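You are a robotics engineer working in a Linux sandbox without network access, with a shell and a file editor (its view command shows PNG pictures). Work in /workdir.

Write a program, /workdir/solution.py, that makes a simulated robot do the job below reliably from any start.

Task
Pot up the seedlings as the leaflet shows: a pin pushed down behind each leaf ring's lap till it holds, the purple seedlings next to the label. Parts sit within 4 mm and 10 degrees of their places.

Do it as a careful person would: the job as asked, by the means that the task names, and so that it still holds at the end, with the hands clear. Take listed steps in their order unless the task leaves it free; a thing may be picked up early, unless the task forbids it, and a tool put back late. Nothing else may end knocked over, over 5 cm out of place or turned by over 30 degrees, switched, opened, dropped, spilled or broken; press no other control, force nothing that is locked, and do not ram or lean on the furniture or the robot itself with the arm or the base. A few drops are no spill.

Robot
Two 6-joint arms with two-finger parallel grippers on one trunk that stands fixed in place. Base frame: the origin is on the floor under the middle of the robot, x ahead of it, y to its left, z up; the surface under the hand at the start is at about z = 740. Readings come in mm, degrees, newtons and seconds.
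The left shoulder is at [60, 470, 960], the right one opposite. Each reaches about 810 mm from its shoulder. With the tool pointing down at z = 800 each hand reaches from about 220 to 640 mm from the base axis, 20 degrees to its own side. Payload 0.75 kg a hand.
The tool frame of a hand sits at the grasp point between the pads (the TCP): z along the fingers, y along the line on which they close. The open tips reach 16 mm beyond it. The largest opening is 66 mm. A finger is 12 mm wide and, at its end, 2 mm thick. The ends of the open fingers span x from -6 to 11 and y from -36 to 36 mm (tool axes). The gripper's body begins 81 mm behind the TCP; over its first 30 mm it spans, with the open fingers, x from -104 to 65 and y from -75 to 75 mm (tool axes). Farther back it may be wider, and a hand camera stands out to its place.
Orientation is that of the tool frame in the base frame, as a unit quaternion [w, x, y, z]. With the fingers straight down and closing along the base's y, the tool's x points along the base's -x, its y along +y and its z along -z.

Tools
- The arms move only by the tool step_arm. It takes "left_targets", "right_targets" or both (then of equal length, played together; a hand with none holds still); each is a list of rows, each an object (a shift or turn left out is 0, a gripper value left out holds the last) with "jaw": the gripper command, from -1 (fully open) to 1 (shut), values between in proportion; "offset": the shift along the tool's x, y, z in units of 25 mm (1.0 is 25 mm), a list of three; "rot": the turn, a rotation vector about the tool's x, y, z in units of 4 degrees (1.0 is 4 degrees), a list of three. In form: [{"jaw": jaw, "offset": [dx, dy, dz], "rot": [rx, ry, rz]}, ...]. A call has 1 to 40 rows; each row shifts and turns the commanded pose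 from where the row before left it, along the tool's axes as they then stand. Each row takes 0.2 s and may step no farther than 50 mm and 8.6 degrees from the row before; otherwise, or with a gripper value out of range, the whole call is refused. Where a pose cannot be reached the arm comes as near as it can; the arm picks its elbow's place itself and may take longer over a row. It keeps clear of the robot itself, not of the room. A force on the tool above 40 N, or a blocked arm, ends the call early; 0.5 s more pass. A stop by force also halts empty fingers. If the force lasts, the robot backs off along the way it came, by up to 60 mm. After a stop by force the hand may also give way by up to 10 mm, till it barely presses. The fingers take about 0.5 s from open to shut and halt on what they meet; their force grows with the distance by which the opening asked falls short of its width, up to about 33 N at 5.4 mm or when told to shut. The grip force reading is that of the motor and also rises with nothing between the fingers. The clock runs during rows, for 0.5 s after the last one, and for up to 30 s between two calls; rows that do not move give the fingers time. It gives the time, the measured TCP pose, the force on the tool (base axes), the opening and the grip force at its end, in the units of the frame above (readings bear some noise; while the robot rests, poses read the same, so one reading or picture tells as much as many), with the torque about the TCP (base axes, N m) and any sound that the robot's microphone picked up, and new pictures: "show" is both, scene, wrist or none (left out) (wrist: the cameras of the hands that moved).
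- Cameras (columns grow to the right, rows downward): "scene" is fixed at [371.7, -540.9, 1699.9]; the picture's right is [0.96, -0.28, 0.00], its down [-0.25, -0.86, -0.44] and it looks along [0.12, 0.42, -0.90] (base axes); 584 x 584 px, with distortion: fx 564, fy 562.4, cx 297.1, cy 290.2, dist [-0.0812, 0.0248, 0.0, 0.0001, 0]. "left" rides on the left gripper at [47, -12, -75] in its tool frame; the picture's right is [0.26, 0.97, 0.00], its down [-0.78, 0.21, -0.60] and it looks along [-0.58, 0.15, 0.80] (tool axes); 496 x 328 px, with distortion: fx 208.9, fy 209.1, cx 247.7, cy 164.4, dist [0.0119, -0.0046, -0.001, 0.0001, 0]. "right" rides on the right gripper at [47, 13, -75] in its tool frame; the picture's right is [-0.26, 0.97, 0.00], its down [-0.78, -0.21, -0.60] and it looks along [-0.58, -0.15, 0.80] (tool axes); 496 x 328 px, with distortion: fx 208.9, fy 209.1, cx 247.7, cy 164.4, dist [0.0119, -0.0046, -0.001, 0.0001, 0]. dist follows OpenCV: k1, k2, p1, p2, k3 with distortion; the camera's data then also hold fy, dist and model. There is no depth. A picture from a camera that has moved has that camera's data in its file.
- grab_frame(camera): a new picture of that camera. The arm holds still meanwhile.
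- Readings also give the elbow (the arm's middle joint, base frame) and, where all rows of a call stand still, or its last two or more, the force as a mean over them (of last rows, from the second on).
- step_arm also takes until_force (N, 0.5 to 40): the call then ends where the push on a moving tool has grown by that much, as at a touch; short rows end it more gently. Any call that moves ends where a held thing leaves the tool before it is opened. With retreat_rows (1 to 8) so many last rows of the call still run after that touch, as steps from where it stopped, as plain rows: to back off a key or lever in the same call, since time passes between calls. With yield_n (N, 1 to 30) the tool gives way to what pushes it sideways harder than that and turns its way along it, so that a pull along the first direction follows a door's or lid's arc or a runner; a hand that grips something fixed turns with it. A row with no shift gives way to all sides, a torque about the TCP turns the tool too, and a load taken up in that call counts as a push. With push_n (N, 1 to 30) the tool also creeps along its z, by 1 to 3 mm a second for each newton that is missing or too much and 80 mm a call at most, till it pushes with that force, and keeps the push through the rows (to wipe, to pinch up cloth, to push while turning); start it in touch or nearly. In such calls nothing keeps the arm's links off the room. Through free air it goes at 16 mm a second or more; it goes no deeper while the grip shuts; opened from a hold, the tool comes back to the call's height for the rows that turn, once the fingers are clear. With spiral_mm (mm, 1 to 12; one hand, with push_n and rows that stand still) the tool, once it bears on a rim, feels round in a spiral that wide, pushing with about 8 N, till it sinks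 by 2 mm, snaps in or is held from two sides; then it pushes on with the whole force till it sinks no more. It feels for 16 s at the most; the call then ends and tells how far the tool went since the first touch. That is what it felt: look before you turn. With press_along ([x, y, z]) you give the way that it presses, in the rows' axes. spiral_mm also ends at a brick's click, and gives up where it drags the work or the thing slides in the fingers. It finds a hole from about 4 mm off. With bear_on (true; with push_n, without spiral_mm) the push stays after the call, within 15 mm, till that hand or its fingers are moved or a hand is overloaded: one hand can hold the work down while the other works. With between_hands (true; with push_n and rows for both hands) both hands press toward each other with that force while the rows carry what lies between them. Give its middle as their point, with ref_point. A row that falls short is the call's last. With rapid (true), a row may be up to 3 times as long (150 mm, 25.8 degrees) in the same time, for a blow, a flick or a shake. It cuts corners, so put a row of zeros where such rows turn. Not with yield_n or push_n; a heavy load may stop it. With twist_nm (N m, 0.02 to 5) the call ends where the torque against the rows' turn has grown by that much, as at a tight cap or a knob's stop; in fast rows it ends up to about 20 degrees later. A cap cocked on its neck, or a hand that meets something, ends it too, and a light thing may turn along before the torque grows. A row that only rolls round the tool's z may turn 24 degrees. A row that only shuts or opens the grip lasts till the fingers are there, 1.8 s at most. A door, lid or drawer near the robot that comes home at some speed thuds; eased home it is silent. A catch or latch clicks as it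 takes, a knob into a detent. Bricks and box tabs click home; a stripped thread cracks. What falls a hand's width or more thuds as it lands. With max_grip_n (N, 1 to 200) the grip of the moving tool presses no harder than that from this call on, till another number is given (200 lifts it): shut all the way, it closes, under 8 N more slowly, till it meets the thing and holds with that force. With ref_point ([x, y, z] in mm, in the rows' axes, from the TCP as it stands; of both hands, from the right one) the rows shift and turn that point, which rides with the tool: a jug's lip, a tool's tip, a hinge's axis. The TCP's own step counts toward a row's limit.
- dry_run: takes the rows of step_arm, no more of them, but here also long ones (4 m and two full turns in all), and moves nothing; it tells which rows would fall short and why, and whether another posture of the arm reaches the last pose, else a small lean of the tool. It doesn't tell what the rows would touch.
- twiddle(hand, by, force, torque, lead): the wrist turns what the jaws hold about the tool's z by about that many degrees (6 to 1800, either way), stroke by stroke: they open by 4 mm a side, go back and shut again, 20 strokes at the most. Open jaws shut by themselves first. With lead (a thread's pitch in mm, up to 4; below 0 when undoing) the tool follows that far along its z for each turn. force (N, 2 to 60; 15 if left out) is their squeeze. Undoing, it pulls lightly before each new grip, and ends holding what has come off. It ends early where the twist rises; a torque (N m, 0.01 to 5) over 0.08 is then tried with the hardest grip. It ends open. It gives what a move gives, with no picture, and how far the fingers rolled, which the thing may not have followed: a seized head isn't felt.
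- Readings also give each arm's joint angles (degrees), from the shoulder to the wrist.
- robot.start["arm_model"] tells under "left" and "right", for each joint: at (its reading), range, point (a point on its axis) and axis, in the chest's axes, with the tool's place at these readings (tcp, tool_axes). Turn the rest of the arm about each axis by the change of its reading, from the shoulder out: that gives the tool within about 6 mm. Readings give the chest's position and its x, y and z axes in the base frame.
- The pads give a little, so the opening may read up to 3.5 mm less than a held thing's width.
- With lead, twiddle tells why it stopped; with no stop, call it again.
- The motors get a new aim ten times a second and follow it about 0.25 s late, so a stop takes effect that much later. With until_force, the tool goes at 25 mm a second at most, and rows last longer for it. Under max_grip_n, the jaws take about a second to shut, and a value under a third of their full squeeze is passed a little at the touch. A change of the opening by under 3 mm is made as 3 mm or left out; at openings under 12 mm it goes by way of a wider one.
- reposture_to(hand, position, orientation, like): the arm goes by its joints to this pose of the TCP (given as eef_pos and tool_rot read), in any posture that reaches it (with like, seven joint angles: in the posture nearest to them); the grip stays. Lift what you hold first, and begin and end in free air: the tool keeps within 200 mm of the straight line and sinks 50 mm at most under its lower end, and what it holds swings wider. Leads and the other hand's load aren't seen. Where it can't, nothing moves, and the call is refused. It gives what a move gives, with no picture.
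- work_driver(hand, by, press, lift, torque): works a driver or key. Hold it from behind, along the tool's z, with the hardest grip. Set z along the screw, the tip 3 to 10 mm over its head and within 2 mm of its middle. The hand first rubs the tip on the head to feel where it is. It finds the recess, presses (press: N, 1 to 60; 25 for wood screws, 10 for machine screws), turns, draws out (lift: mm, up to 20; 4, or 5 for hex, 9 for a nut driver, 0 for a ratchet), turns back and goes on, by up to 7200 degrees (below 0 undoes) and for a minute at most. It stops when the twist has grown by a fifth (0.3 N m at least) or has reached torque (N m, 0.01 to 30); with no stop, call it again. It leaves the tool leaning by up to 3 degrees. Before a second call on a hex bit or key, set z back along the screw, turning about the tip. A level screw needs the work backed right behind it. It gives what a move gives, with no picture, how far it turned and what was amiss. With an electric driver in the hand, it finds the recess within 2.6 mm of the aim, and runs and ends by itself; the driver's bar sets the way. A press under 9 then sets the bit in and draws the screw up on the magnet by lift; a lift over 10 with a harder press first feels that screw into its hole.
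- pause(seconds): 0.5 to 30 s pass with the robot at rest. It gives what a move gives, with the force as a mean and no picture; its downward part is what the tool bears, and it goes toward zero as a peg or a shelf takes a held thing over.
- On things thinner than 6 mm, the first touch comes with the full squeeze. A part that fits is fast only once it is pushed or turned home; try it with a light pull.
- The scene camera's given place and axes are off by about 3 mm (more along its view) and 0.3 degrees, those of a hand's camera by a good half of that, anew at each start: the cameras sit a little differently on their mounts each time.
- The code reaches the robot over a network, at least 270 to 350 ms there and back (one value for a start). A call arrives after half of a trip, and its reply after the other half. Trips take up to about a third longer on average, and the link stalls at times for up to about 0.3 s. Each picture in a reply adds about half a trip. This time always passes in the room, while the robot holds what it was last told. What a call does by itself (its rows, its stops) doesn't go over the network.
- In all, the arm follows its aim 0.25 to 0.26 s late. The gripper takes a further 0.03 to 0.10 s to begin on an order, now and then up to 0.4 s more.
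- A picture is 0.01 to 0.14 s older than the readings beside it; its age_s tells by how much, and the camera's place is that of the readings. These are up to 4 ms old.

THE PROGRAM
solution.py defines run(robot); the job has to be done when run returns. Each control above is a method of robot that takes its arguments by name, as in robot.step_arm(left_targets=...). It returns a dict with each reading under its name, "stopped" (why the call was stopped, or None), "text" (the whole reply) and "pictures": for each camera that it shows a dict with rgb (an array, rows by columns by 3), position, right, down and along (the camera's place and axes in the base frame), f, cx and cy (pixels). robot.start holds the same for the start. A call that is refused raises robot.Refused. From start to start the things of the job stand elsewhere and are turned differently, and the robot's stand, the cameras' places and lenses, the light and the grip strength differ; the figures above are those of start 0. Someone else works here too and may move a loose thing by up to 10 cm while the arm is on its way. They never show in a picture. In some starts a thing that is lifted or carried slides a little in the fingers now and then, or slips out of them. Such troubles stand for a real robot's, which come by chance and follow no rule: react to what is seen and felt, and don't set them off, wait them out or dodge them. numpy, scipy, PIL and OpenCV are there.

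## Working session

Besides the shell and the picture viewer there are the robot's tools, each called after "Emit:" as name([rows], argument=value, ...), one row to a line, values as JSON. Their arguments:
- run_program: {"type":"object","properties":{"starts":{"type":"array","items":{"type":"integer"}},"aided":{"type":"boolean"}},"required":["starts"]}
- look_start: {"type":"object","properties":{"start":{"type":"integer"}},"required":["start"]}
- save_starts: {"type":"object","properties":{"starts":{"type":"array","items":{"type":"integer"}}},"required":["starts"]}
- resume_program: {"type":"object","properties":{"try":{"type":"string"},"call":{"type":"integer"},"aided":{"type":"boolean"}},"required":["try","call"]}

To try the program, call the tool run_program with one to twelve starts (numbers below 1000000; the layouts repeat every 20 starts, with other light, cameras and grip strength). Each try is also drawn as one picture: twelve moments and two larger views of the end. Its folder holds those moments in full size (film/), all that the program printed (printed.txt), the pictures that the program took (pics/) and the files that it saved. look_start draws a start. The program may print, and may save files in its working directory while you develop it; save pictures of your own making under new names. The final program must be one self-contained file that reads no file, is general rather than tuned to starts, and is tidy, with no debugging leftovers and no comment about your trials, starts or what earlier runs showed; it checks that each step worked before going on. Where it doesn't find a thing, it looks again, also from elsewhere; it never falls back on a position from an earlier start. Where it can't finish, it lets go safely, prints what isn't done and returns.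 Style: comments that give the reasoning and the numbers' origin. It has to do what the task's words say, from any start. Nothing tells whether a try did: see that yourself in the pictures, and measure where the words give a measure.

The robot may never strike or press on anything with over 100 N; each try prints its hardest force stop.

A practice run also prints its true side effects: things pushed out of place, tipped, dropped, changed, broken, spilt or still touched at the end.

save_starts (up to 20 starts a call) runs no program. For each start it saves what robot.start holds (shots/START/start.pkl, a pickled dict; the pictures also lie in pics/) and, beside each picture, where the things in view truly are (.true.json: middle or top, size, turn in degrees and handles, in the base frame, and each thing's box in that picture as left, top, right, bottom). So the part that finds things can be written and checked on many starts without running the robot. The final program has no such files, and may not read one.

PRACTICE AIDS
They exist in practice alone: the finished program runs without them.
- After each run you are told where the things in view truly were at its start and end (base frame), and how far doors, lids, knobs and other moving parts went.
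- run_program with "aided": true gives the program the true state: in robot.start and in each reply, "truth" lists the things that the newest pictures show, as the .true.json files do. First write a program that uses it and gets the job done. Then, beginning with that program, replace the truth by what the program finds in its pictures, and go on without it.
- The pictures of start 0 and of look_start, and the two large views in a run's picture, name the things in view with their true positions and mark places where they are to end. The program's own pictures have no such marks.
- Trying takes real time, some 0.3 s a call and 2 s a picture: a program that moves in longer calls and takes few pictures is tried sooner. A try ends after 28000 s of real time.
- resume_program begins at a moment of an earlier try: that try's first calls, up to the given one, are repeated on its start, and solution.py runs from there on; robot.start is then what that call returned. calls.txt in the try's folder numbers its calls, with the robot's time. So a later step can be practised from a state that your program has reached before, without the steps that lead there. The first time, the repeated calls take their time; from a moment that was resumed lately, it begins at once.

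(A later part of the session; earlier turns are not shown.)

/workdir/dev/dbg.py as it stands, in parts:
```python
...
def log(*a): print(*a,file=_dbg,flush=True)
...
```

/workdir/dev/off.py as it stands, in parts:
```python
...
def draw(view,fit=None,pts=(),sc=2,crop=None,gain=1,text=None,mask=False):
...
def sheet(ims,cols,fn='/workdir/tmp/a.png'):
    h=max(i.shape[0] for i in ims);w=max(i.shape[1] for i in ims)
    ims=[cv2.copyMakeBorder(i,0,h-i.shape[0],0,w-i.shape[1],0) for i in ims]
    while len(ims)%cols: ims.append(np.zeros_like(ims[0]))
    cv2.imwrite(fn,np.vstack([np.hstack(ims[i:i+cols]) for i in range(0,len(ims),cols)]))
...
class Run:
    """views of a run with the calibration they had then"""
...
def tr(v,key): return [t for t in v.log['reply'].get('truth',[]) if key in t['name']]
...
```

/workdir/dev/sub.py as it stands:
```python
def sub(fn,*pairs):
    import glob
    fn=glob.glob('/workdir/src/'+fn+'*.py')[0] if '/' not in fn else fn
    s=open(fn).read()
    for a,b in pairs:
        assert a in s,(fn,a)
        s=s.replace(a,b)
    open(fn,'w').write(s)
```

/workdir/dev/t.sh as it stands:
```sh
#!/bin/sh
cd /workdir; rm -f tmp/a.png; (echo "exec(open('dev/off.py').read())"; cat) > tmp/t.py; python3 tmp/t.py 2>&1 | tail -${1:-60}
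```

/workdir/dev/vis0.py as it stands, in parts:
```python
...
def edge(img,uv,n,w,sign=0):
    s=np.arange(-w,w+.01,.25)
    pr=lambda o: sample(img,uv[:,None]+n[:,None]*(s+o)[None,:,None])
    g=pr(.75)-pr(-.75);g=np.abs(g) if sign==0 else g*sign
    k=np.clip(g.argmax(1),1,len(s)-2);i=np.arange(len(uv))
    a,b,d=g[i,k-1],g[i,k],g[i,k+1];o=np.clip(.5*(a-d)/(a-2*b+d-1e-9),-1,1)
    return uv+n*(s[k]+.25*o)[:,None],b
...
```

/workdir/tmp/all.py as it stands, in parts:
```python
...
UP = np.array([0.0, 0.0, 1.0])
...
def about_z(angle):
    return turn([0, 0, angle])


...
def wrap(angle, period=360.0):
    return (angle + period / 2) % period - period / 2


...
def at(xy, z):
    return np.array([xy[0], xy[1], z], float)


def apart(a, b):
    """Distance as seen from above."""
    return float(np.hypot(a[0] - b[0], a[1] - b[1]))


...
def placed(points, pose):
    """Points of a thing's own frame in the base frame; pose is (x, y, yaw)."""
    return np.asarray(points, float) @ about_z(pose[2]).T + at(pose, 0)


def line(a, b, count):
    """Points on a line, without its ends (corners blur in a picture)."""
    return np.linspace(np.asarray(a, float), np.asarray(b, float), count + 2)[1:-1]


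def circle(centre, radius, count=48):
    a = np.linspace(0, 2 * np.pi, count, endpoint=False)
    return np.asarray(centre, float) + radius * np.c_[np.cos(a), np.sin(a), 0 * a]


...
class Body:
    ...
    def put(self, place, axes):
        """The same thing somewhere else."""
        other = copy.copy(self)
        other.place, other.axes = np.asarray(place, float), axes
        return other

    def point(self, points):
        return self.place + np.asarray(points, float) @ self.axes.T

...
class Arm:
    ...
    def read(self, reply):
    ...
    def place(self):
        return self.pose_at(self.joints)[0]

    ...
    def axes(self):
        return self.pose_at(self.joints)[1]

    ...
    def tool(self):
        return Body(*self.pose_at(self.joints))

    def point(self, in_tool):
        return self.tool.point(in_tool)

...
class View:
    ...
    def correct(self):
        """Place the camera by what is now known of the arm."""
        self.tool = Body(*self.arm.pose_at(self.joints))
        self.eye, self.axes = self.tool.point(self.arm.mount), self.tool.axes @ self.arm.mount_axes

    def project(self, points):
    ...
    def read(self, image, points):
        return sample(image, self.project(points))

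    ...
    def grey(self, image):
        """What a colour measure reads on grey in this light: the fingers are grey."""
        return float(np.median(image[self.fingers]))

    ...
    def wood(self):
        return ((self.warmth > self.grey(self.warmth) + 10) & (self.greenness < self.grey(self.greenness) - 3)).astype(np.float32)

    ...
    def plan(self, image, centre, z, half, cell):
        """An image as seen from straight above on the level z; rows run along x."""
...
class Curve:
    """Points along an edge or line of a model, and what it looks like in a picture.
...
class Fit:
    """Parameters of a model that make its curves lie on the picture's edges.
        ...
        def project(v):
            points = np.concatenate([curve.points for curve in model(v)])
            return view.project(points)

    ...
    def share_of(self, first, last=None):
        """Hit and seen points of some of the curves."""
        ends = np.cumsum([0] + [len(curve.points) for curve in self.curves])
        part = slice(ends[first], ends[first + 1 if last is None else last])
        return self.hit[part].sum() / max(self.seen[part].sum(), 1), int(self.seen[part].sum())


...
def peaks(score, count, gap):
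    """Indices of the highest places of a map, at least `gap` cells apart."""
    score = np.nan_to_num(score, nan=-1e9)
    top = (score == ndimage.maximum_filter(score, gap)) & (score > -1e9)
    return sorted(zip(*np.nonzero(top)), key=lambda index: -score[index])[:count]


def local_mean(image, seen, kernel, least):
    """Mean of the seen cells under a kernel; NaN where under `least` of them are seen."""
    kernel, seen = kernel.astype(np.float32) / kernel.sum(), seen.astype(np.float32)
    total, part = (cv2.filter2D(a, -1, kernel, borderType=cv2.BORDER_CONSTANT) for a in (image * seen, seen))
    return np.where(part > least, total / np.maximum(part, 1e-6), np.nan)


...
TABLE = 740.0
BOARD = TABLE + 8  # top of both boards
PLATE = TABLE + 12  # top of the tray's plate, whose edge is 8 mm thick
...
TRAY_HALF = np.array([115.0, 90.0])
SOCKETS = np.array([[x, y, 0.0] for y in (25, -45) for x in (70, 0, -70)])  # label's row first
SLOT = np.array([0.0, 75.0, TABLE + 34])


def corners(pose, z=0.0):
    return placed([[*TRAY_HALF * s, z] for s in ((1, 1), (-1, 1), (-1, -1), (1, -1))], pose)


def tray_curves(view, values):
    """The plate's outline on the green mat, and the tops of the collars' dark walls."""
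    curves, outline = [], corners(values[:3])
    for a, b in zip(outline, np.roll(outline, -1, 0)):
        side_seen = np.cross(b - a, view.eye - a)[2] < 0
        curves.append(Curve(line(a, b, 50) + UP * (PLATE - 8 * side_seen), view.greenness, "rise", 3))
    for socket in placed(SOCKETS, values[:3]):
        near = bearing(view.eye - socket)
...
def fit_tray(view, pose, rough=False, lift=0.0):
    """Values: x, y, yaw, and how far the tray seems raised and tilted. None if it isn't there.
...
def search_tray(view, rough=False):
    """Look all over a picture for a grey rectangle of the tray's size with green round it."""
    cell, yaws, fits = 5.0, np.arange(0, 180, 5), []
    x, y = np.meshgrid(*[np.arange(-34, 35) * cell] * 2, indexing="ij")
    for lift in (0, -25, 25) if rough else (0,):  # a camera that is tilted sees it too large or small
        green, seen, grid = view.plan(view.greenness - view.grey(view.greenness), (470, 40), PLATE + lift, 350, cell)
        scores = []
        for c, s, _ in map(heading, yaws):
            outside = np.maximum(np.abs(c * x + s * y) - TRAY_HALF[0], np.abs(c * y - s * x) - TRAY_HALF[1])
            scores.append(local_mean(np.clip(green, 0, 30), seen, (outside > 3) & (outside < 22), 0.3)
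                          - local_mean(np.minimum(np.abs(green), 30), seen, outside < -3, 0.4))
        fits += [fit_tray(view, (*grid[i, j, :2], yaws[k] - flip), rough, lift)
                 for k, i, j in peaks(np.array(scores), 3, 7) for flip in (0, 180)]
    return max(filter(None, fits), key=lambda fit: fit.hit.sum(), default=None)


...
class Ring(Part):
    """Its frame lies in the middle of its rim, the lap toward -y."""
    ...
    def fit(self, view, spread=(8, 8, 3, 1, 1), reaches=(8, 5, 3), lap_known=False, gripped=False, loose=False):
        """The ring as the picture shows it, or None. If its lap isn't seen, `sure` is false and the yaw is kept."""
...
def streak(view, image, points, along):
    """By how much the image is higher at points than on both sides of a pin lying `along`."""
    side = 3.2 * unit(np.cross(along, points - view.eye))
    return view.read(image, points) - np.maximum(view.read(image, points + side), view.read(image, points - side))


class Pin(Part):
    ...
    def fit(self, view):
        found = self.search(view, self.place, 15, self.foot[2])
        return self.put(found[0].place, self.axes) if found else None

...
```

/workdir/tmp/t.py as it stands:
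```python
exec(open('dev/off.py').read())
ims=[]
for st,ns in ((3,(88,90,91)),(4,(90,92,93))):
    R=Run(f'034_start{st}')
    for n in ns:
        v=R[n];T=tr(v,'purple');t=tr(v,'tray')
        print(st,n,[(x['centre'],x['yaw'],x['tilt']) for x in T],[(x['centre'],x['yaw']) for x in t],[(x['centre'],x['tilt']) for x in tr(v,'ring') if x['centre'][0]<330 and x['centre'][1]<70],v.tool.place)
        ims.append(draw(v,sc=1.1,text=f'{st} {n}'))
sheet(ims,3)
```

View /workdir/tmp/a.png

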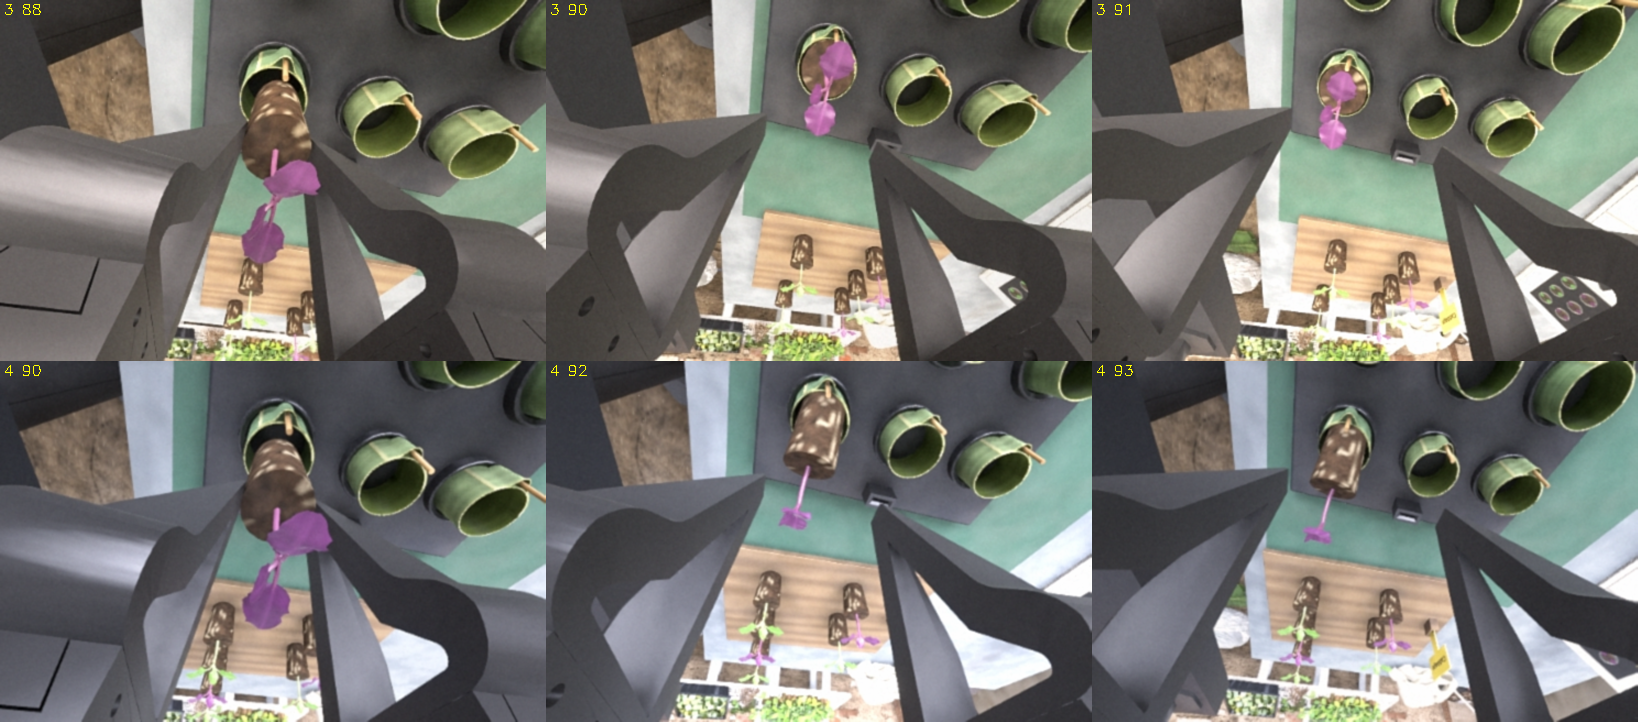

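```bash
cd /workdir && dev/t.sh <<'E'
ims=[]
for st,ns in ((2,(74,75,76)),(5,(68,69,70))):
    R=Run(f'034_start{st}')
    for n in ns:
        v=R[n];p=v.tool.point([4,0,60])
        T=sorted(tr(v,'ring'),key=lambda t:apart(t['centre'],p))[:1];P=sorted(tr(v,'pin'),key=lambda t:apart(t['centre'],p))[:1]
        print(st,n,[(x['centre'],x['yaw'],x['tilt']) for x in T+P],v.tool.place,v.tool.axes[:,2])
        ims.append(draw(v,sc=3.4,crop=(170,20,330,170),text=f'{st} {n}'))
sheet(ims,3)
E
grep -n "t=60[0-9]\|t=61[0-9]\|t=62[0-9]\|t=63" runs/034_start2/moves.txt | cut -c1-170 | head -20
```

```text
2 74 [([388.0, 117.0, 771.0], -180.0, 0), ([387.0, 136.0, 838.0], -156.0, 2)] [390.19 134.81 867.32] [-0. -0. -1.]
2 75 [([388.0, 117.0, 771.0], -180.0, 0), ([389.0, 135.0, 815.0], -155.0, 3)] [390.45 133.7  844.28] [ 0.08 -0.   -1.  ]
2 76 [([390.0, 119.0, 775.0], -171.0, 72), ([390.0, 136.0, 843.0], -155.0, 1)] [391.47 134.4  866.71] [ 0.08  0.   -1.  ]
5 68 [([361.0, 159.0, 771.0], -179.0, 0), ([359.0, 179.0, 839.0], -147.0, 2)] [362.62 173.37 867.1 ] [-0.  0. -1.]
5 69 [([361.0, 159.0, 771.0], -179.0, 0), ([360.0, 177.0, 816.0], -146.0, 4)] [360.96 172.51 844.16] [ 0.1  -0.02 -1.  ]
5 70 [([360.0, 153.0, 777.0], 173.0, 34), ([361.0, 177.0, 856.0], -155.0, 5)] [362.8  172.04 867.76] [ 0.1  -0.02 -0.99]
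13:t=63 l want [  0.53 -21.15  45.59 -14.11 -41.82 -16.69] short [ 0.1   0.29 -0.68 -0.1   0.29  0.01] mid [ 0.09 -1.1  -0.67 -0.07 -0.33  0.08]
165:t=602 l want [-22.43  -7.85  -1.23  -0.15   8.97 -51.59] short [ 0.12  0.11 -0.19 -0.12  0.16  0.23] mid [ 0.13 -1.24 -0.35  0.06 -0.12 -0.16]
166:t=604 l want [-1.68  0.27  4.8   4.31 -8.03 -4.54] short [-0.17 -0.06  0.28  0.3  -0.02 -0.29] mid [ 0.06 -1.26 -0.25  0.17 -0.13 -0.27]
167:t=606 l want [ 0.    0.59  0.   -0.1   0.05  0.  ] short [ 0.05  0.17  0.08 -0.17 -0.41 -0.03] mid [ 0.06 -1.21 -0.25  0.12 -0.24 -0.27]
168:t=608 l want [ 0.    0.    0.   -0.07 -0.17  0.  ] short [-0.09 -0.03  0.07  0.05  0.03 -0.15] mid [ 0.06 -1.21 -0.25  0.13 -0.24 -0.27]
169:t=609 l want [ 0.    0.    0.   -0.15  0.11  0.  ] short [ 0.    0.02 -0.04 -0.15  0.13  0.  ] mid [ 0.06 -1.21 -0.25  0.1  -0.21 -0.27]
170:t=611 l want [ 0.    0.    0.   -0.15  0.08  0.  ] short [ 0.    0.    0.   -0.15  0.08  0.  ] mid [ 0.06 -1.21 -0.25  0.06 -0.19 -0.27]
171:t=613 l want [ 0.    0.    0.   -0.15  0.08  0.  ] short [ 0.    0.    0.   -0.15  0.08  0.  ] mid [ 0.06 -1.21 -0.25  0.03 -0.17 -0.27]
172:t=614 l want [ 0.    0.    0.   -0.15  0.08  0.  ] short [ 0.03  0.05 -0.11  0.32  0.03 -0.1 ] mid [ 0.06 -1.21 -0.25  0.1  -0.17 -0.27]
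173:t=616 l want [ 0.    0.    0.    0.39 -0.11  0.  ] short [-0.01 -0.07  0.13 -0.06  0.1   0.12] mid [ 0.06 -1.21 -0.25  0.08 -0.15 -0.27]
174:t=618 l want [ 0.    1.16  0.55  0.08 -1.71 -0.14] short [ 0.01  0.73  0.26 -0.35 -0.07  0.12] mid [ 0.06 -1.21 -0.25  0.08 -0.15 -0.27]
```

View /workdir/tmp/a.png

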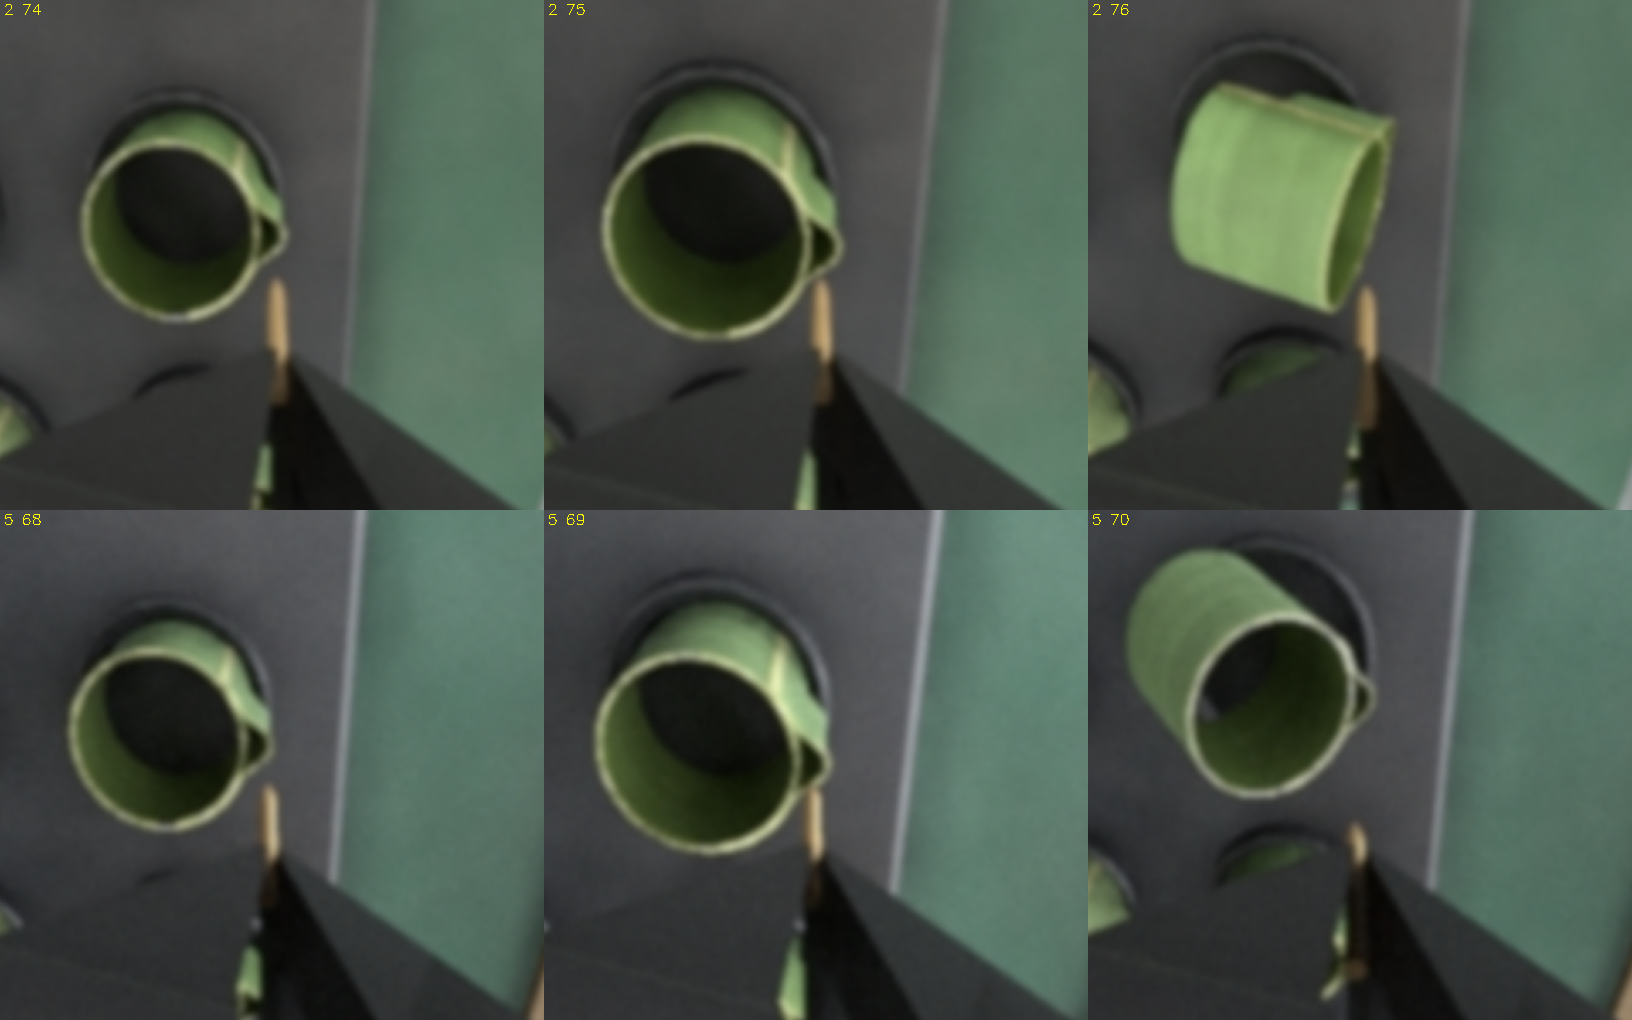

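```bash
cd /workdir && sed -n '195,215p' runs/034_start2/calls.txt | cut -c1-260; ls runs/034_start2 runs/034_start2/pics | head -20
```

```text
195 521.7 s step_arm
196 523.2 s step_arm
197 524.8 s step_arm
198 527.0 s step_arm
199 532.6 s step_arm
200 535.2 s step_arm
201 538.5 s step_arm
202 542.6 s step_arm
203 544.5 s step_arm
204 546.3 s step_arm
205 547.9 s step_arm
206 550.3 s step_arm
207 555.3 s step_arm
208 557.9 s step_arm
209 559.7 s step_arm
210 561.3 s step_arm
211 563.0 s step_arm
212 564.5 s step_arm
213 566.2 s step_arm
214 567.8 s step_arm
215 569.4 s step_arm
runs/034_start2:
calls.txt
dbg.txt
film
film.png
log.pkl
moves.txt
pics
printed.txt
ring.state
solution.py
tray.state

runs/034_start2/pics:
000_left.json
000_left.png
000_right.json
000_right.png
000_scene.json
000_scene.png
```

```bash
cd /workdir && awk '/## pin 5/,0' runs/034_start1/dbg.txt | grep view | head -8; dev/t.sh <<'E'
ims=[]
for st,ns in ((6,(54,55,57,60)),(1,(78,79))):
    R=Run(f'034_start{st}')
    for n in ns:
        v=R[n];P=tr(v,'pin')
        print(st,n,v.log['tag'],[(x['centre'],x['tilt']) for x in P],v.tool.place,v.tool.axes[:,2])
        ims.append(draw(v,sc=1.1,text=f'{st} {n}'))
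sheet(ims,3)
E
```

```text
  view 80 _follow/look_at/find t=665
  view 81 _follow/look_at/find t=668
  view 82 _follow/look_at/find t=672
  view 83 _follow/look_at/find t=675
  view 84 _follow/look_at/find t=679
  view 85 _follow/look_at/find t=683
  view 86 _follow/look_at/find t=687
  view 87 _follow/look_at/find t=692
6 54 _follow/look_at/find [([433.0, 299.0, 768.0], 2), ([477.0, 299.0, 768.0], 2)] [513.85 339.67 872.8 ] [ 0.03 -0.08 -1.  ]
6 55 _follow/take/seat_pin [([477.0, 299.0, 768.0], 2), ([521.0, 299.0, 768.0], 2)] [527.62 291.97 832.48] [ 0.  0. -1.]
6 57 _follow/take/seat_pin [([477.0, 299.0, 768.0], 2), ([521.0, 299.0, 768.0], 2)] [525.21 291.73 833.12] [-0.  0. -1.]
6 60 _follow/take/seat_pin [([477.0, 299.0, 768.0], 2), ([521.0, 299.0, 768.0], 2)] [524.18 296.2  830.31] [ 0. -0. -1.]
1 78 _follow/seat_pin/attempt [([387.0, 69.0, 787.0], 3), ([388.0, 140.0, 817.0], 3)] [389.44 135.47 843.98] [ 0.12 -0.03 -0.99]
1 79 _follow/let_go/seat_pin/attempt [([387.0, 69.0, 787.0], 3), ([387.0, 139.0, 786.0], 3)] [390.31 134.56 853.09] [ 0.11 -0.02 -0.99]
```

View /workdir/tmp/a.png

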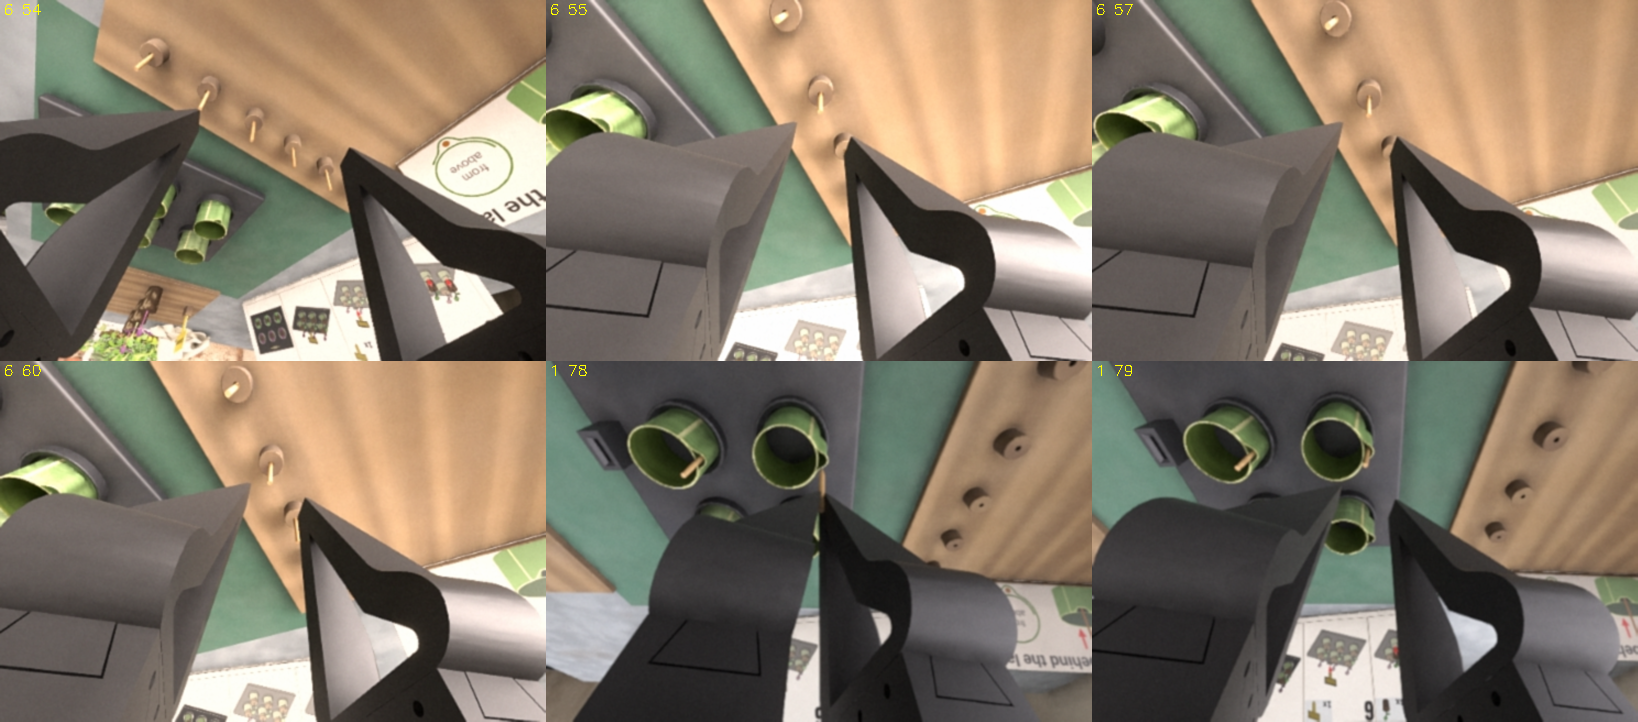

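```bash
cd /workdir && dev/t.sh <<'E'
ims=[]
for st in (1,2,6):
    R=Run(f'034_start{st}')
    n=[i for i,l in enumerate(R.log) if l['side']=='left' and 'get_bearings' in l['tag']]
    last=[l for l in R.log if l['side']=='left'][-1]
    pins={tuple(t['centre']) for l in R.log[:n[-1]+30] for t in l['reply']['truth'] if 'pin' in t['name']}
    print(st,sorted(pins),{(tuple(t['centre']),t['yaw'],tuple(t['size'])) for l in R.log[:n[-1]+30] for t in l['reply']['truth'] if 'board' in t['name']})
    for k in n[-2:]:
        R.log[k]['error']=last['error'];R.log[k]['mount']=last['mount'];v=R[k]
        p,seen,grid=v.plan(v.rgb,(450,350),BOARD,200,0.8)
        im=np.clip(p[...,::-1],0,255).astype(np.uint8).copy();im[~seen]//=3
        for q in pins: cv2.circle(im,(int((q[1]-150)/0.8),int((q[0]-250)/0.8)),2,(255,0,255),-1)
        ims.append(im)
sheet(ims[0::2]+ims[1::2],3)
E
```

```text
1 [(308.0, 269.0, 768.0), (352.0, 267.0, 768.0), (396.0, 265.0, 768.0), (439.0, 262.0, 768.0), (483.0, 260.0, 768.0), (527.0, 258.0, 768.0)] {((429.0, 348.0, 786.0), -93.0, (250.0, 316.0, 92.0)), ((438.0, -264.0, 754.0), -90.0, (250.0, 300.0, 28.0))}
2 [(320.0, 287.0, 768.0), (364.0, 287.0, 768.0), (408.0, 286.0, 768.0), (452.0, 286.0, 768.0), (496.0, 286.0, 768.0), (540.0, 286.0, 768.0)] {((436.0, -262.0, 754.0), -88.0, (250.0, 300.0, 28.0)), ((438.0, 372.0, 786.0), -90.0, (250.0, 316.0, 92.0))}
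6 [(433.0, 299.0, 768.0), (477.0, 299.0, 768.0), (521.0, 299.0, 768.0), (565.0, 298.0, 768.0), (609.0, 298.0, 768.0)] {((537.0, -213.0, 754.0), -88.0, (250.0, 300.0, 28.0)), ((551.0, 384.0, 786.0), -91.0, (250.0, 316.0, 92.0))}
```

View /workdir/tmp/a.png

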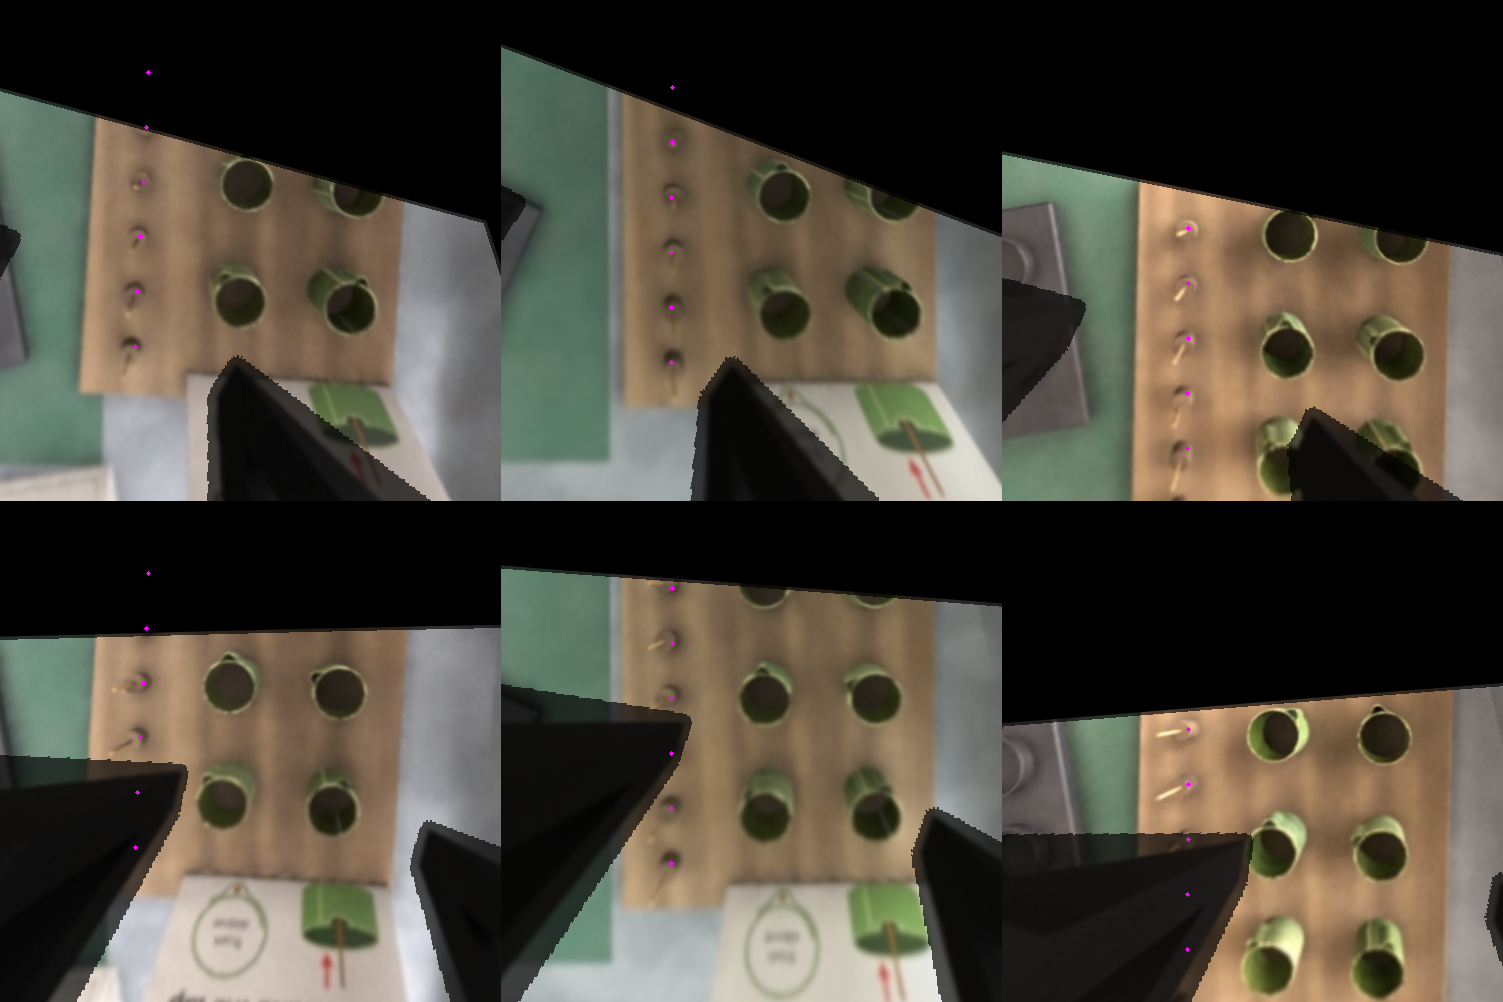

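```bash
cd /workdir && python3 - <<'E'
exec(open('dev/sub.py').read())
sub('s4',('''def corners(pose, z=0.0):
    return placed([[*TRAY_HALF * s, z] for s in ((1, 1), (-1, 1), (-1, -1), (1, -1))], pose)


def tray_curves(view, values):
    """The plate's outline on the green mat, and the tops of the collars' dark walls."""
    curves, outline = [], corners(values[:3])
    for a, b in zip(outline, np.roll(outline, -1, 0)):
        side_seen = np.cross(b - a, view.eye - a)[2] < 0
        curves.append(Curve(line(a, b, 50) + UP * (PLATE - 8 * side_seen), view.greenness, "rise", 3))
''','''def corners(pose, half=TRAY_HALF):
    return placed([[*half * s, 0] for s in ((1, 1), (-1, 1), (-1, -1), (1, -1))], pose)


def plate_edges(view, outline, top):
    """The outline of a plate 8 mm thick: where its side shows, that is the side's lower edge."""
    for a, b in zip(outline, np.roll(outline, -1, 0)):
        yield line(a, b, 50) + UP * (top - 8 * (np.cross(b - a, view.eye - a)[2] < 0))


def rectangles(view, inside, outside, half, centre, z):
    """Poses of the three best rectangles of a size, with one image high inside and another round them."""
    cell, yaws, scores = 5.0, np.arange(0, 180, 5), []
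    x, y = np.meshgrid(*[np.arange(-42, 43) * cell] * 2, indexing="ij")
    (inside, seen, grid), (outside, _, _) = (view.plan(image, centre, z, 350, cell) for image in (inside, outside))
    for c, s, _ in map(heading, yaws):
        beyond = np.maximum(np.abs(c * x + s * y) - half[0], np.abs(c * y - s * x) - half[1])
        scores.append(local_mean(outside, seen, (beyond > 3) & (beyond < 22), 0.3) + local_mean(inside, seen, beyond < -3, 0.4))
    return [np.r_[grid[i, j, :2], yaws[k]] for k, i, j in peaks(np.array(scores), 3, 7)]


def tray_curves(view, values):
    """The plate's outline on the green mat, and the tops of the collars' dark walls."""
    curves = [Curve(edge, view.greenness, "rise", 3) for edge in plate_edges(view, corners(values[:3]), PLATE)]
'''),
('''    cell, yaws, fits = 5.0, np.arange(0, 180, 5), []
    x, y = np.meshgrid(*[np.arange(-34, 35) * cell] * 2, indexing="ij")
    for lift in (0, -25, 25) if rough else (0,):  # a camera that is tilted sees it too large or small
        green, seen, grid = view.plan(view.greenness - view.grey(view.greenness), (470, 40), PLATE + lift, 350, cell)
        scores = []
        for c, s, _ in map(heading, yaws):
            outside = np.maximum(np.abs(c * x + s * y) - TRAY_HALF[0], np.abs(c * y - s * x) - TRAY_HALF[1])
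            scores.append(local_mean(np.clip(green, 0, 30), seen, (outside > 3) & (outside < 22), 0.3)
                          - local_mean(np.minimum(np.abs(green), 30), seen, outside < -3, 0.4))
        fits += [fit_tray(view, (*grid[i, j, :2], yaws[k] - flip), rough, lift)
                 for k, i, j in peaks(np.array(scores), 3, 7) for flip in (0, 180)]
    return max(filter(None, fits), key=lambda fit: fit.hit.sum(), default=None)
''','''    green, fits = np.clip(view.greenness - view.grey(view.greenness), -30, 30), []
    for lift in (0, -25, 25) if rough else (0,):  # a camera that is tilted sees it too large or small
        for pose in rectangles(view, -np.abs(green), np.maximum(green, 0), TRAY_HALF, (470, 40), PLATE + lift):
            fits += [fit_tray(view, pose - [0, 0, flip], rough, lift) for flip in (0, 180)]
    return max(filter(None, fits), key=lambda fit: fit.hit.sum(), default=None)


def search_board(view, centre):
    """The pose of the pins' board, turned so that its -y side is the one toward the robot's right, or None."""
    def outline(values):
        return [Curve(edge, view.warmth, "fall", 6) for edge in plate_edges(view, corners(values, BOARD_HALF), BOARD)]

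    fits = [Fit(view, outline, [x, y, wrap(yaw, 180)], [15, 15, 5], (14, 8, 4, 3))
            for x, y, yaw in rectangles(view, view.wood(), -view.wood(), BOARD_HALF, centre, BOARD)]
    fits = [fit for fit in fits if fit.share > 0.4 and fit.scatter[:2].max() < 1]
    return max(fits, key=lambda fit: fit.hit.sum(), default=None)
'''),
("SLOT = np.array([0.0, 75.0, TABLE + 34])\n","SLOT = np.array([0.0, 75.0, TABLE + 34])\nBOARD_HALF = np.array([150.0, 125.0])\nHOLDERS = np.array([[x, -85.0, 0.0] for x in range(-110, 111, 44)])  # of the pins, in their board's frame\n"))
E
dev/t.sh <<'E'
ims=[]
for name in ['034_start%d'%s for s in range(1,7)]+['031_start7','033_start0']:
    R=Run(name)
    pins=np.array(sorted({tuple(t['centre']) for l in R.log for t in l['reply']['truth'] if 'pin' in t['name'] and t['centre'][2]<770}))
    ns=[i for i,l in enumerate(R.log) if l['side']=='left' and l['tag'].endswith('find')]
    for n in ns[-3:] if name!='034_start1' else ns[-22:-14]:
        v=R[n];f=search_board(v,(450,350))
        if f is None: print(name,n,None,v.tool.place);continue
        H=placed(HOLDERS,f.values);d=np.array([ (pins[np.linalg.norm(pins[:,:2]-h[:2],axis=1).argmin()]-h)[:2] for h in H])
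        print(name,n,f.values,'sh %.2f'%f.share,f.scatter,[round(f.share_of(i)[0]*f.share_of(i)[1]) for i in range(4)],d.mean(0),v.tool.place.round())
E
```

```text
034_start1 83 None [361.07 186.56 874.89]
034_start1 84 [420.88 346.36  -4.21] sh 0.85 [0.27 0.26 0.2 ] [29, 18, 34, 9] [1.36 2.25] [359. 389. 874.]
034_start1 85 None [481.56 188.02 877.11]
034_start1 86 None [480.45 388.09 874.8 ]
034_start1 87 None [359.78  88.76 874.19]
034_start1 88 [419.93 345.53  -4.22] sh 0.45 [0.45 0.37 0.24] [30, 17, 0, 3] [2.32 3.07] [359. 489. 875.]
034_start1 89 None [480.91  88.04 873.33]
034_start1 90 [418.62 345.55  -4.06] sh 0.46 [0.88 0.32 0.25] [32, 0, 0, 12] [3.41 3.07] [480. 488. 874.]
034_start2 66 [424.71 373.69   0.27] sh 0.74 [0.77 0.28 0.19] [0, 0, 43, 9] [ 4.89 -1.53] [421. 297. 875.]
034_start2 67 [425.76 373.17   0.07] sh 0.81 [0.57 0.43 0.29] [0, 9, 33, 8] [ 4.13 -1.01] [361. 299. 876.]
034_start2 68 None [481.66 299.04 875.44]
034_start3 74 [404.46 315.37  -5.14] sh 0.89 [0.39 0.27 0.19] [0, 0, 43, 25] [-12.51  -5.71] [419. 262. 874.]
034_start3 75 [429.33 312.75  -5.13] sh 0.76 [0.5  0.36 0.24] [0, 10, 40, 2] [-0.9  -6.26] [358. 264. 876.]
034_start3 76 [454.94 336.25  84.94] sh 0.70 [0.69 0.3  0.21] [0, 43, 13, 0] [  -9.6  -115.75] [478. 265. 876.]
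034_start4 76 None [356.58 209.59 875.69]
034_start4 77 [443.15 355.9   -5.83] sh 0.95 [0.26 0.19 0.16] [35, 17, 41, 12] [ 3.98 -1.01] [359. 411. 877.]
034_start4 78 None [476.96 209.89 872.99]
034_start5 46 [472.76 393.28  -0.53] sh 0.63 [1.   0.41 0.42] [26, 0, 15, 9] [-11.81   3.05] [496. 418. 935.]
034_start5 47 [496.7  392.44  -0.41] sh 0.77 [0.19 0.32 0.12] [37, 48, 21, 16] [0.9  3.23] [375. 417. 936.]
034_start5 52 [472.91 392.44  -0.67] sh 0.82 [0.44 0.29 0.2 ] [0, 0, 43, 20] [-11.76   3.89] [473. 340. 876.]
034_start6 56 None [531.13 305.6  873.77]
034_start6 61 None [531.83 305.47 874.39]
034_start6 63 None [531.53 304.69 873.99]
031_start7 41 [482.61 445.52   1.62] sh 0.53 [0.4  0.36 0.22] [49, 19, 0, 0] [-2.01  2.28] [365. 475. 938.]
031_start7 50 [479.68 474.83 -88.36] sh 0.59 [0.66 0.6  0.52] [16, 0, 0, 32] [  22.29 -112.4 ] [466. 474. 878.]
031_start7 52 [541.98 441.05   1.95] sh 0.67 [0.31 0.74 0.24] [4, 0, 0, 50] [-25.2    8.07] [611. 528. 874.]
033_start0 55 [486.59 338.93  85.78] sh 0.88 [0.47 0.25 0.19] [0, 50, 16, 0] [ -28.36 -106.84] [465. 248. 875.]
033_start0 56 [503.87 338.74  85.82] sh 0.75 [0.67 0.25 0.2 ] [0, 48, 13, 0] [  -1.64 -109.54] [526. 251. 875.]
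033_start0 57 [460.97 315.04  -4.18] sh 0.80 [0.65 0.32 0.25] [0, 0, 38, 13] [-14.45   0.9 ] [407. 249. 877.]
```

```bash
cd /workdir && cat > tmp/pinviews.py <<'E'
def pinviews():
    out=[]
    for name in ['034_start%d'%s for s in range(1,7)]+['031_start7','031_start0','033_start0']:
        R=Run(name)
        for n,l in enumerate(R.log):
            if 'take/seat_pin' in l['tag']:
                v=R[n];p=v.tool.point([4,0,42])
                if name[:3]!='034': v.arm.error=v.arm.error+np.r_[np.zeros(8),4];v.correct()
                P=[t for t in tr(v,'pin') if apart(t['centre'],p)<12]
                if P: v.name=name[2:3]+name[-1]+' %d'%n;v.pin=P[0];v.p=p;out.append(v)
    return out
E
dev/t.sh <<'E'
exec(open('tmp/pinviews.py').read())
V=pinviews();print(len(V));ims=[]
for v in V[::2][:24]:
    u=v.project(v.p);ims.append(draw(v,sc=3.6,crop=(u[0]-28,u[1]-50,u[0]+28,u[1]+22),text=v.name))
sheet(ims,8)
E
```

```text
43
```

View /workdir/tmp/a.png

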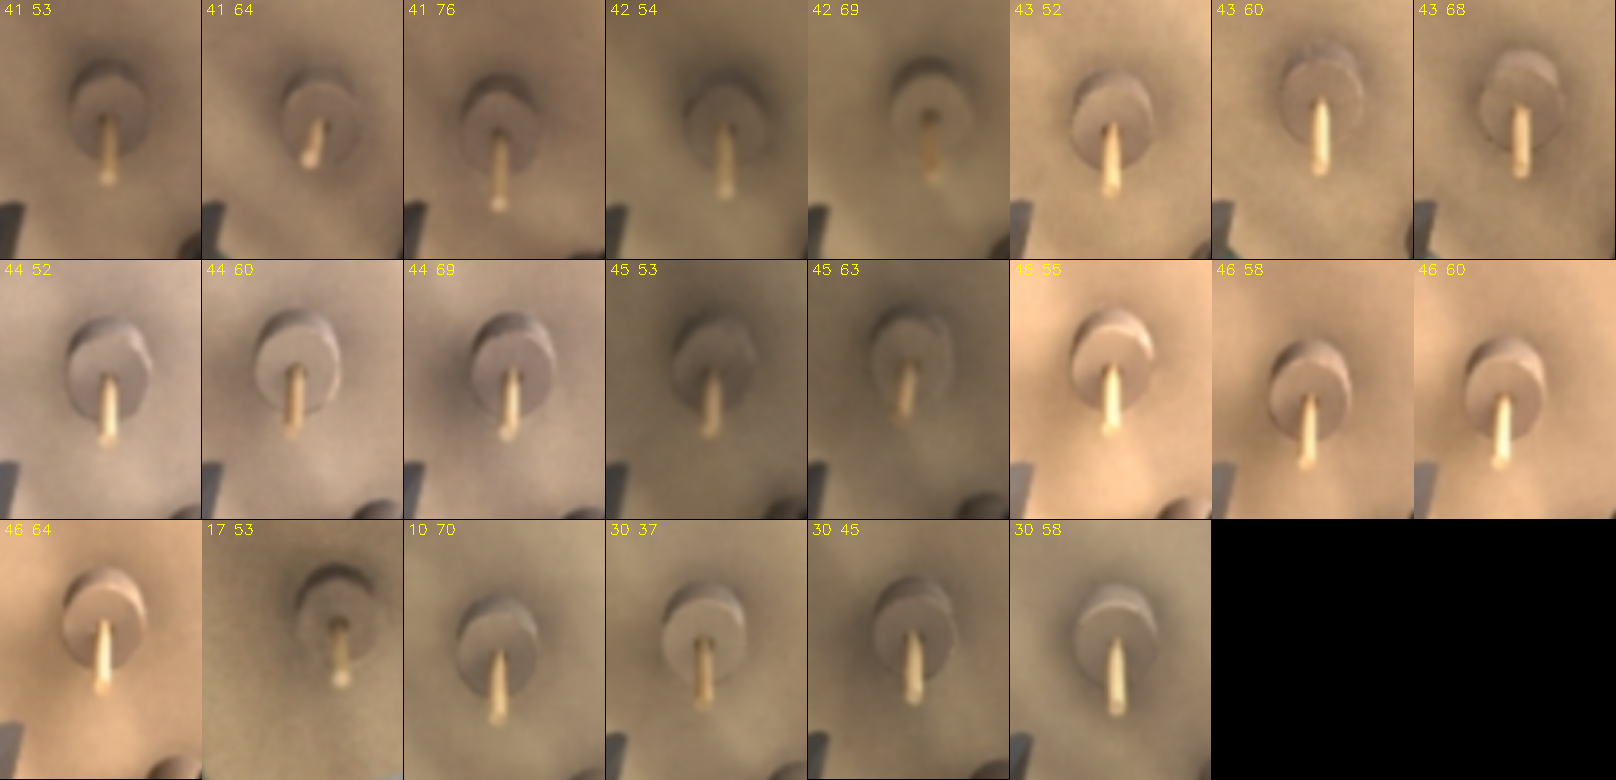

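```bash
cd /workdir && dev/t.sh <<'E'
exec(open('tmp/pinviews.py').read())
V=pinviews()
def score(view,image,tops):
    def level(ds): return np.array([streak(view,image,tops-d*UP,UP) for d in ds])
    return level(np.linspace(1,15,6)).mean(0)-np.maximum(level((-3,-6)),0).mean(0)
res=[]
for r,g,b in [(0.5,0.5,-0.6),(0.5,0.5,-0.75),(0.5,0.5,-0.9),(0.3,0.7,-0.6),(0.3,0.7,-0.8),(0,1,-0.6),(0,1,-0.8),(0.7,0.3,-0.7),(0.33,0.33,0.33)]:
    best=[];neg=[]
    for v in V:
        im=cv2.GaussianBlur(v.rgb@np.array([r,g,b],np.float32),(0,0),0.5)/v.around
        grid=v.plan(v.light,v.p,789,7,0.5)[2];s=score(v,im,grid);best.append(s.max())
        grid=v.plan(v.light,v.p+v.tool.axes@[0,-14,0],789,7,0.5)[2];neg.append(score(v,im,grid).max())
    print((r,g,b),np.sort(best)[:5].round(1),np.median(best).round(1),np.sort(neg)[-3:].round(1))
E
```

```text
(0.5, 0.5, -0.6) [ 7.3 12.3 12.8 13.3 13.4] 18.7 [3.2 3.9 4.1]
(0.5, 0.5, -0.75) [ 8.1 11.6 11.8 12.4 12.4] 16.2 [2.1 2.5 2.5]
(0.5, 0.5, -0.9) [ 8.8 10.9 11.  11.1 11.3] 13.8 [1.5 1.6 1.8]
(0.3, 0.7, -0.6) [ 6.  10.9 11.6 12.5 12.5] 17.7 [3.1 3.7 4. ]
(0.3, 0.7, -0.8) [ 7.  10.3 10.8 11.1 11.1] 14.6 [1.9 1.9 2. ]
(0, 1, -0.6) [ 4.   8.9  9.9 10.7 10.7] 18.4 [2.9 3.3 3.9]
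(0, 1, -0.8) [5.  8.3 9.2 9.5 9.5] 14.5 [1.6 1.8 2.2]
(0.7, 0.3, -0.7) [ 9.2 12.7 13.3 13.4 13.4] 17.3 [2.6 3.1 3.2]
(0.33, 0.33, 0.33) [ 6.2 10.2 10.2 12.9 13.5] 28.9 [8.3 9.3 9.4]
```

```bash
cd /workdir && dev/t.sh <<'E'
ims=[]
for st in (2,3,4):
    R=Run(f'034_start{st}')
    ns=[n for n,l in enumerate(R.log) if 'let_go/seat_pin' in l['tag']][:2]
    for n in ns:
      for k,dz in ((n-1,8+40),(n,23+17)):
        v=R[k];p=v.tool.point([4,0,7+dz]);t=min(tr(v,'ring'),key=lambda t:apart(t['centre'],p))
        r=Ring(at(t['centre'],788),about_z(t['yaw']));r=r.put(r.point([0,2.5,0]),r.axes)
        for i in range(2): r=r.fit(v,lap_known=True) or r
        u=v.project(r.point(Ring.POCKET))
        ims.append(draw(v,pts=[r.point([[0,-x,0] for x in (18.25,20,22,24)]),r.point(Ring.LAP[::2])],sc=9,gain=1.3,crop=(u[0]-20,u[1]-20,u[0]+20,u[1]+24),text=f'{st} {k} {r.sure}'))
sheet(ims,4)
E
```

```text
(no output)
```

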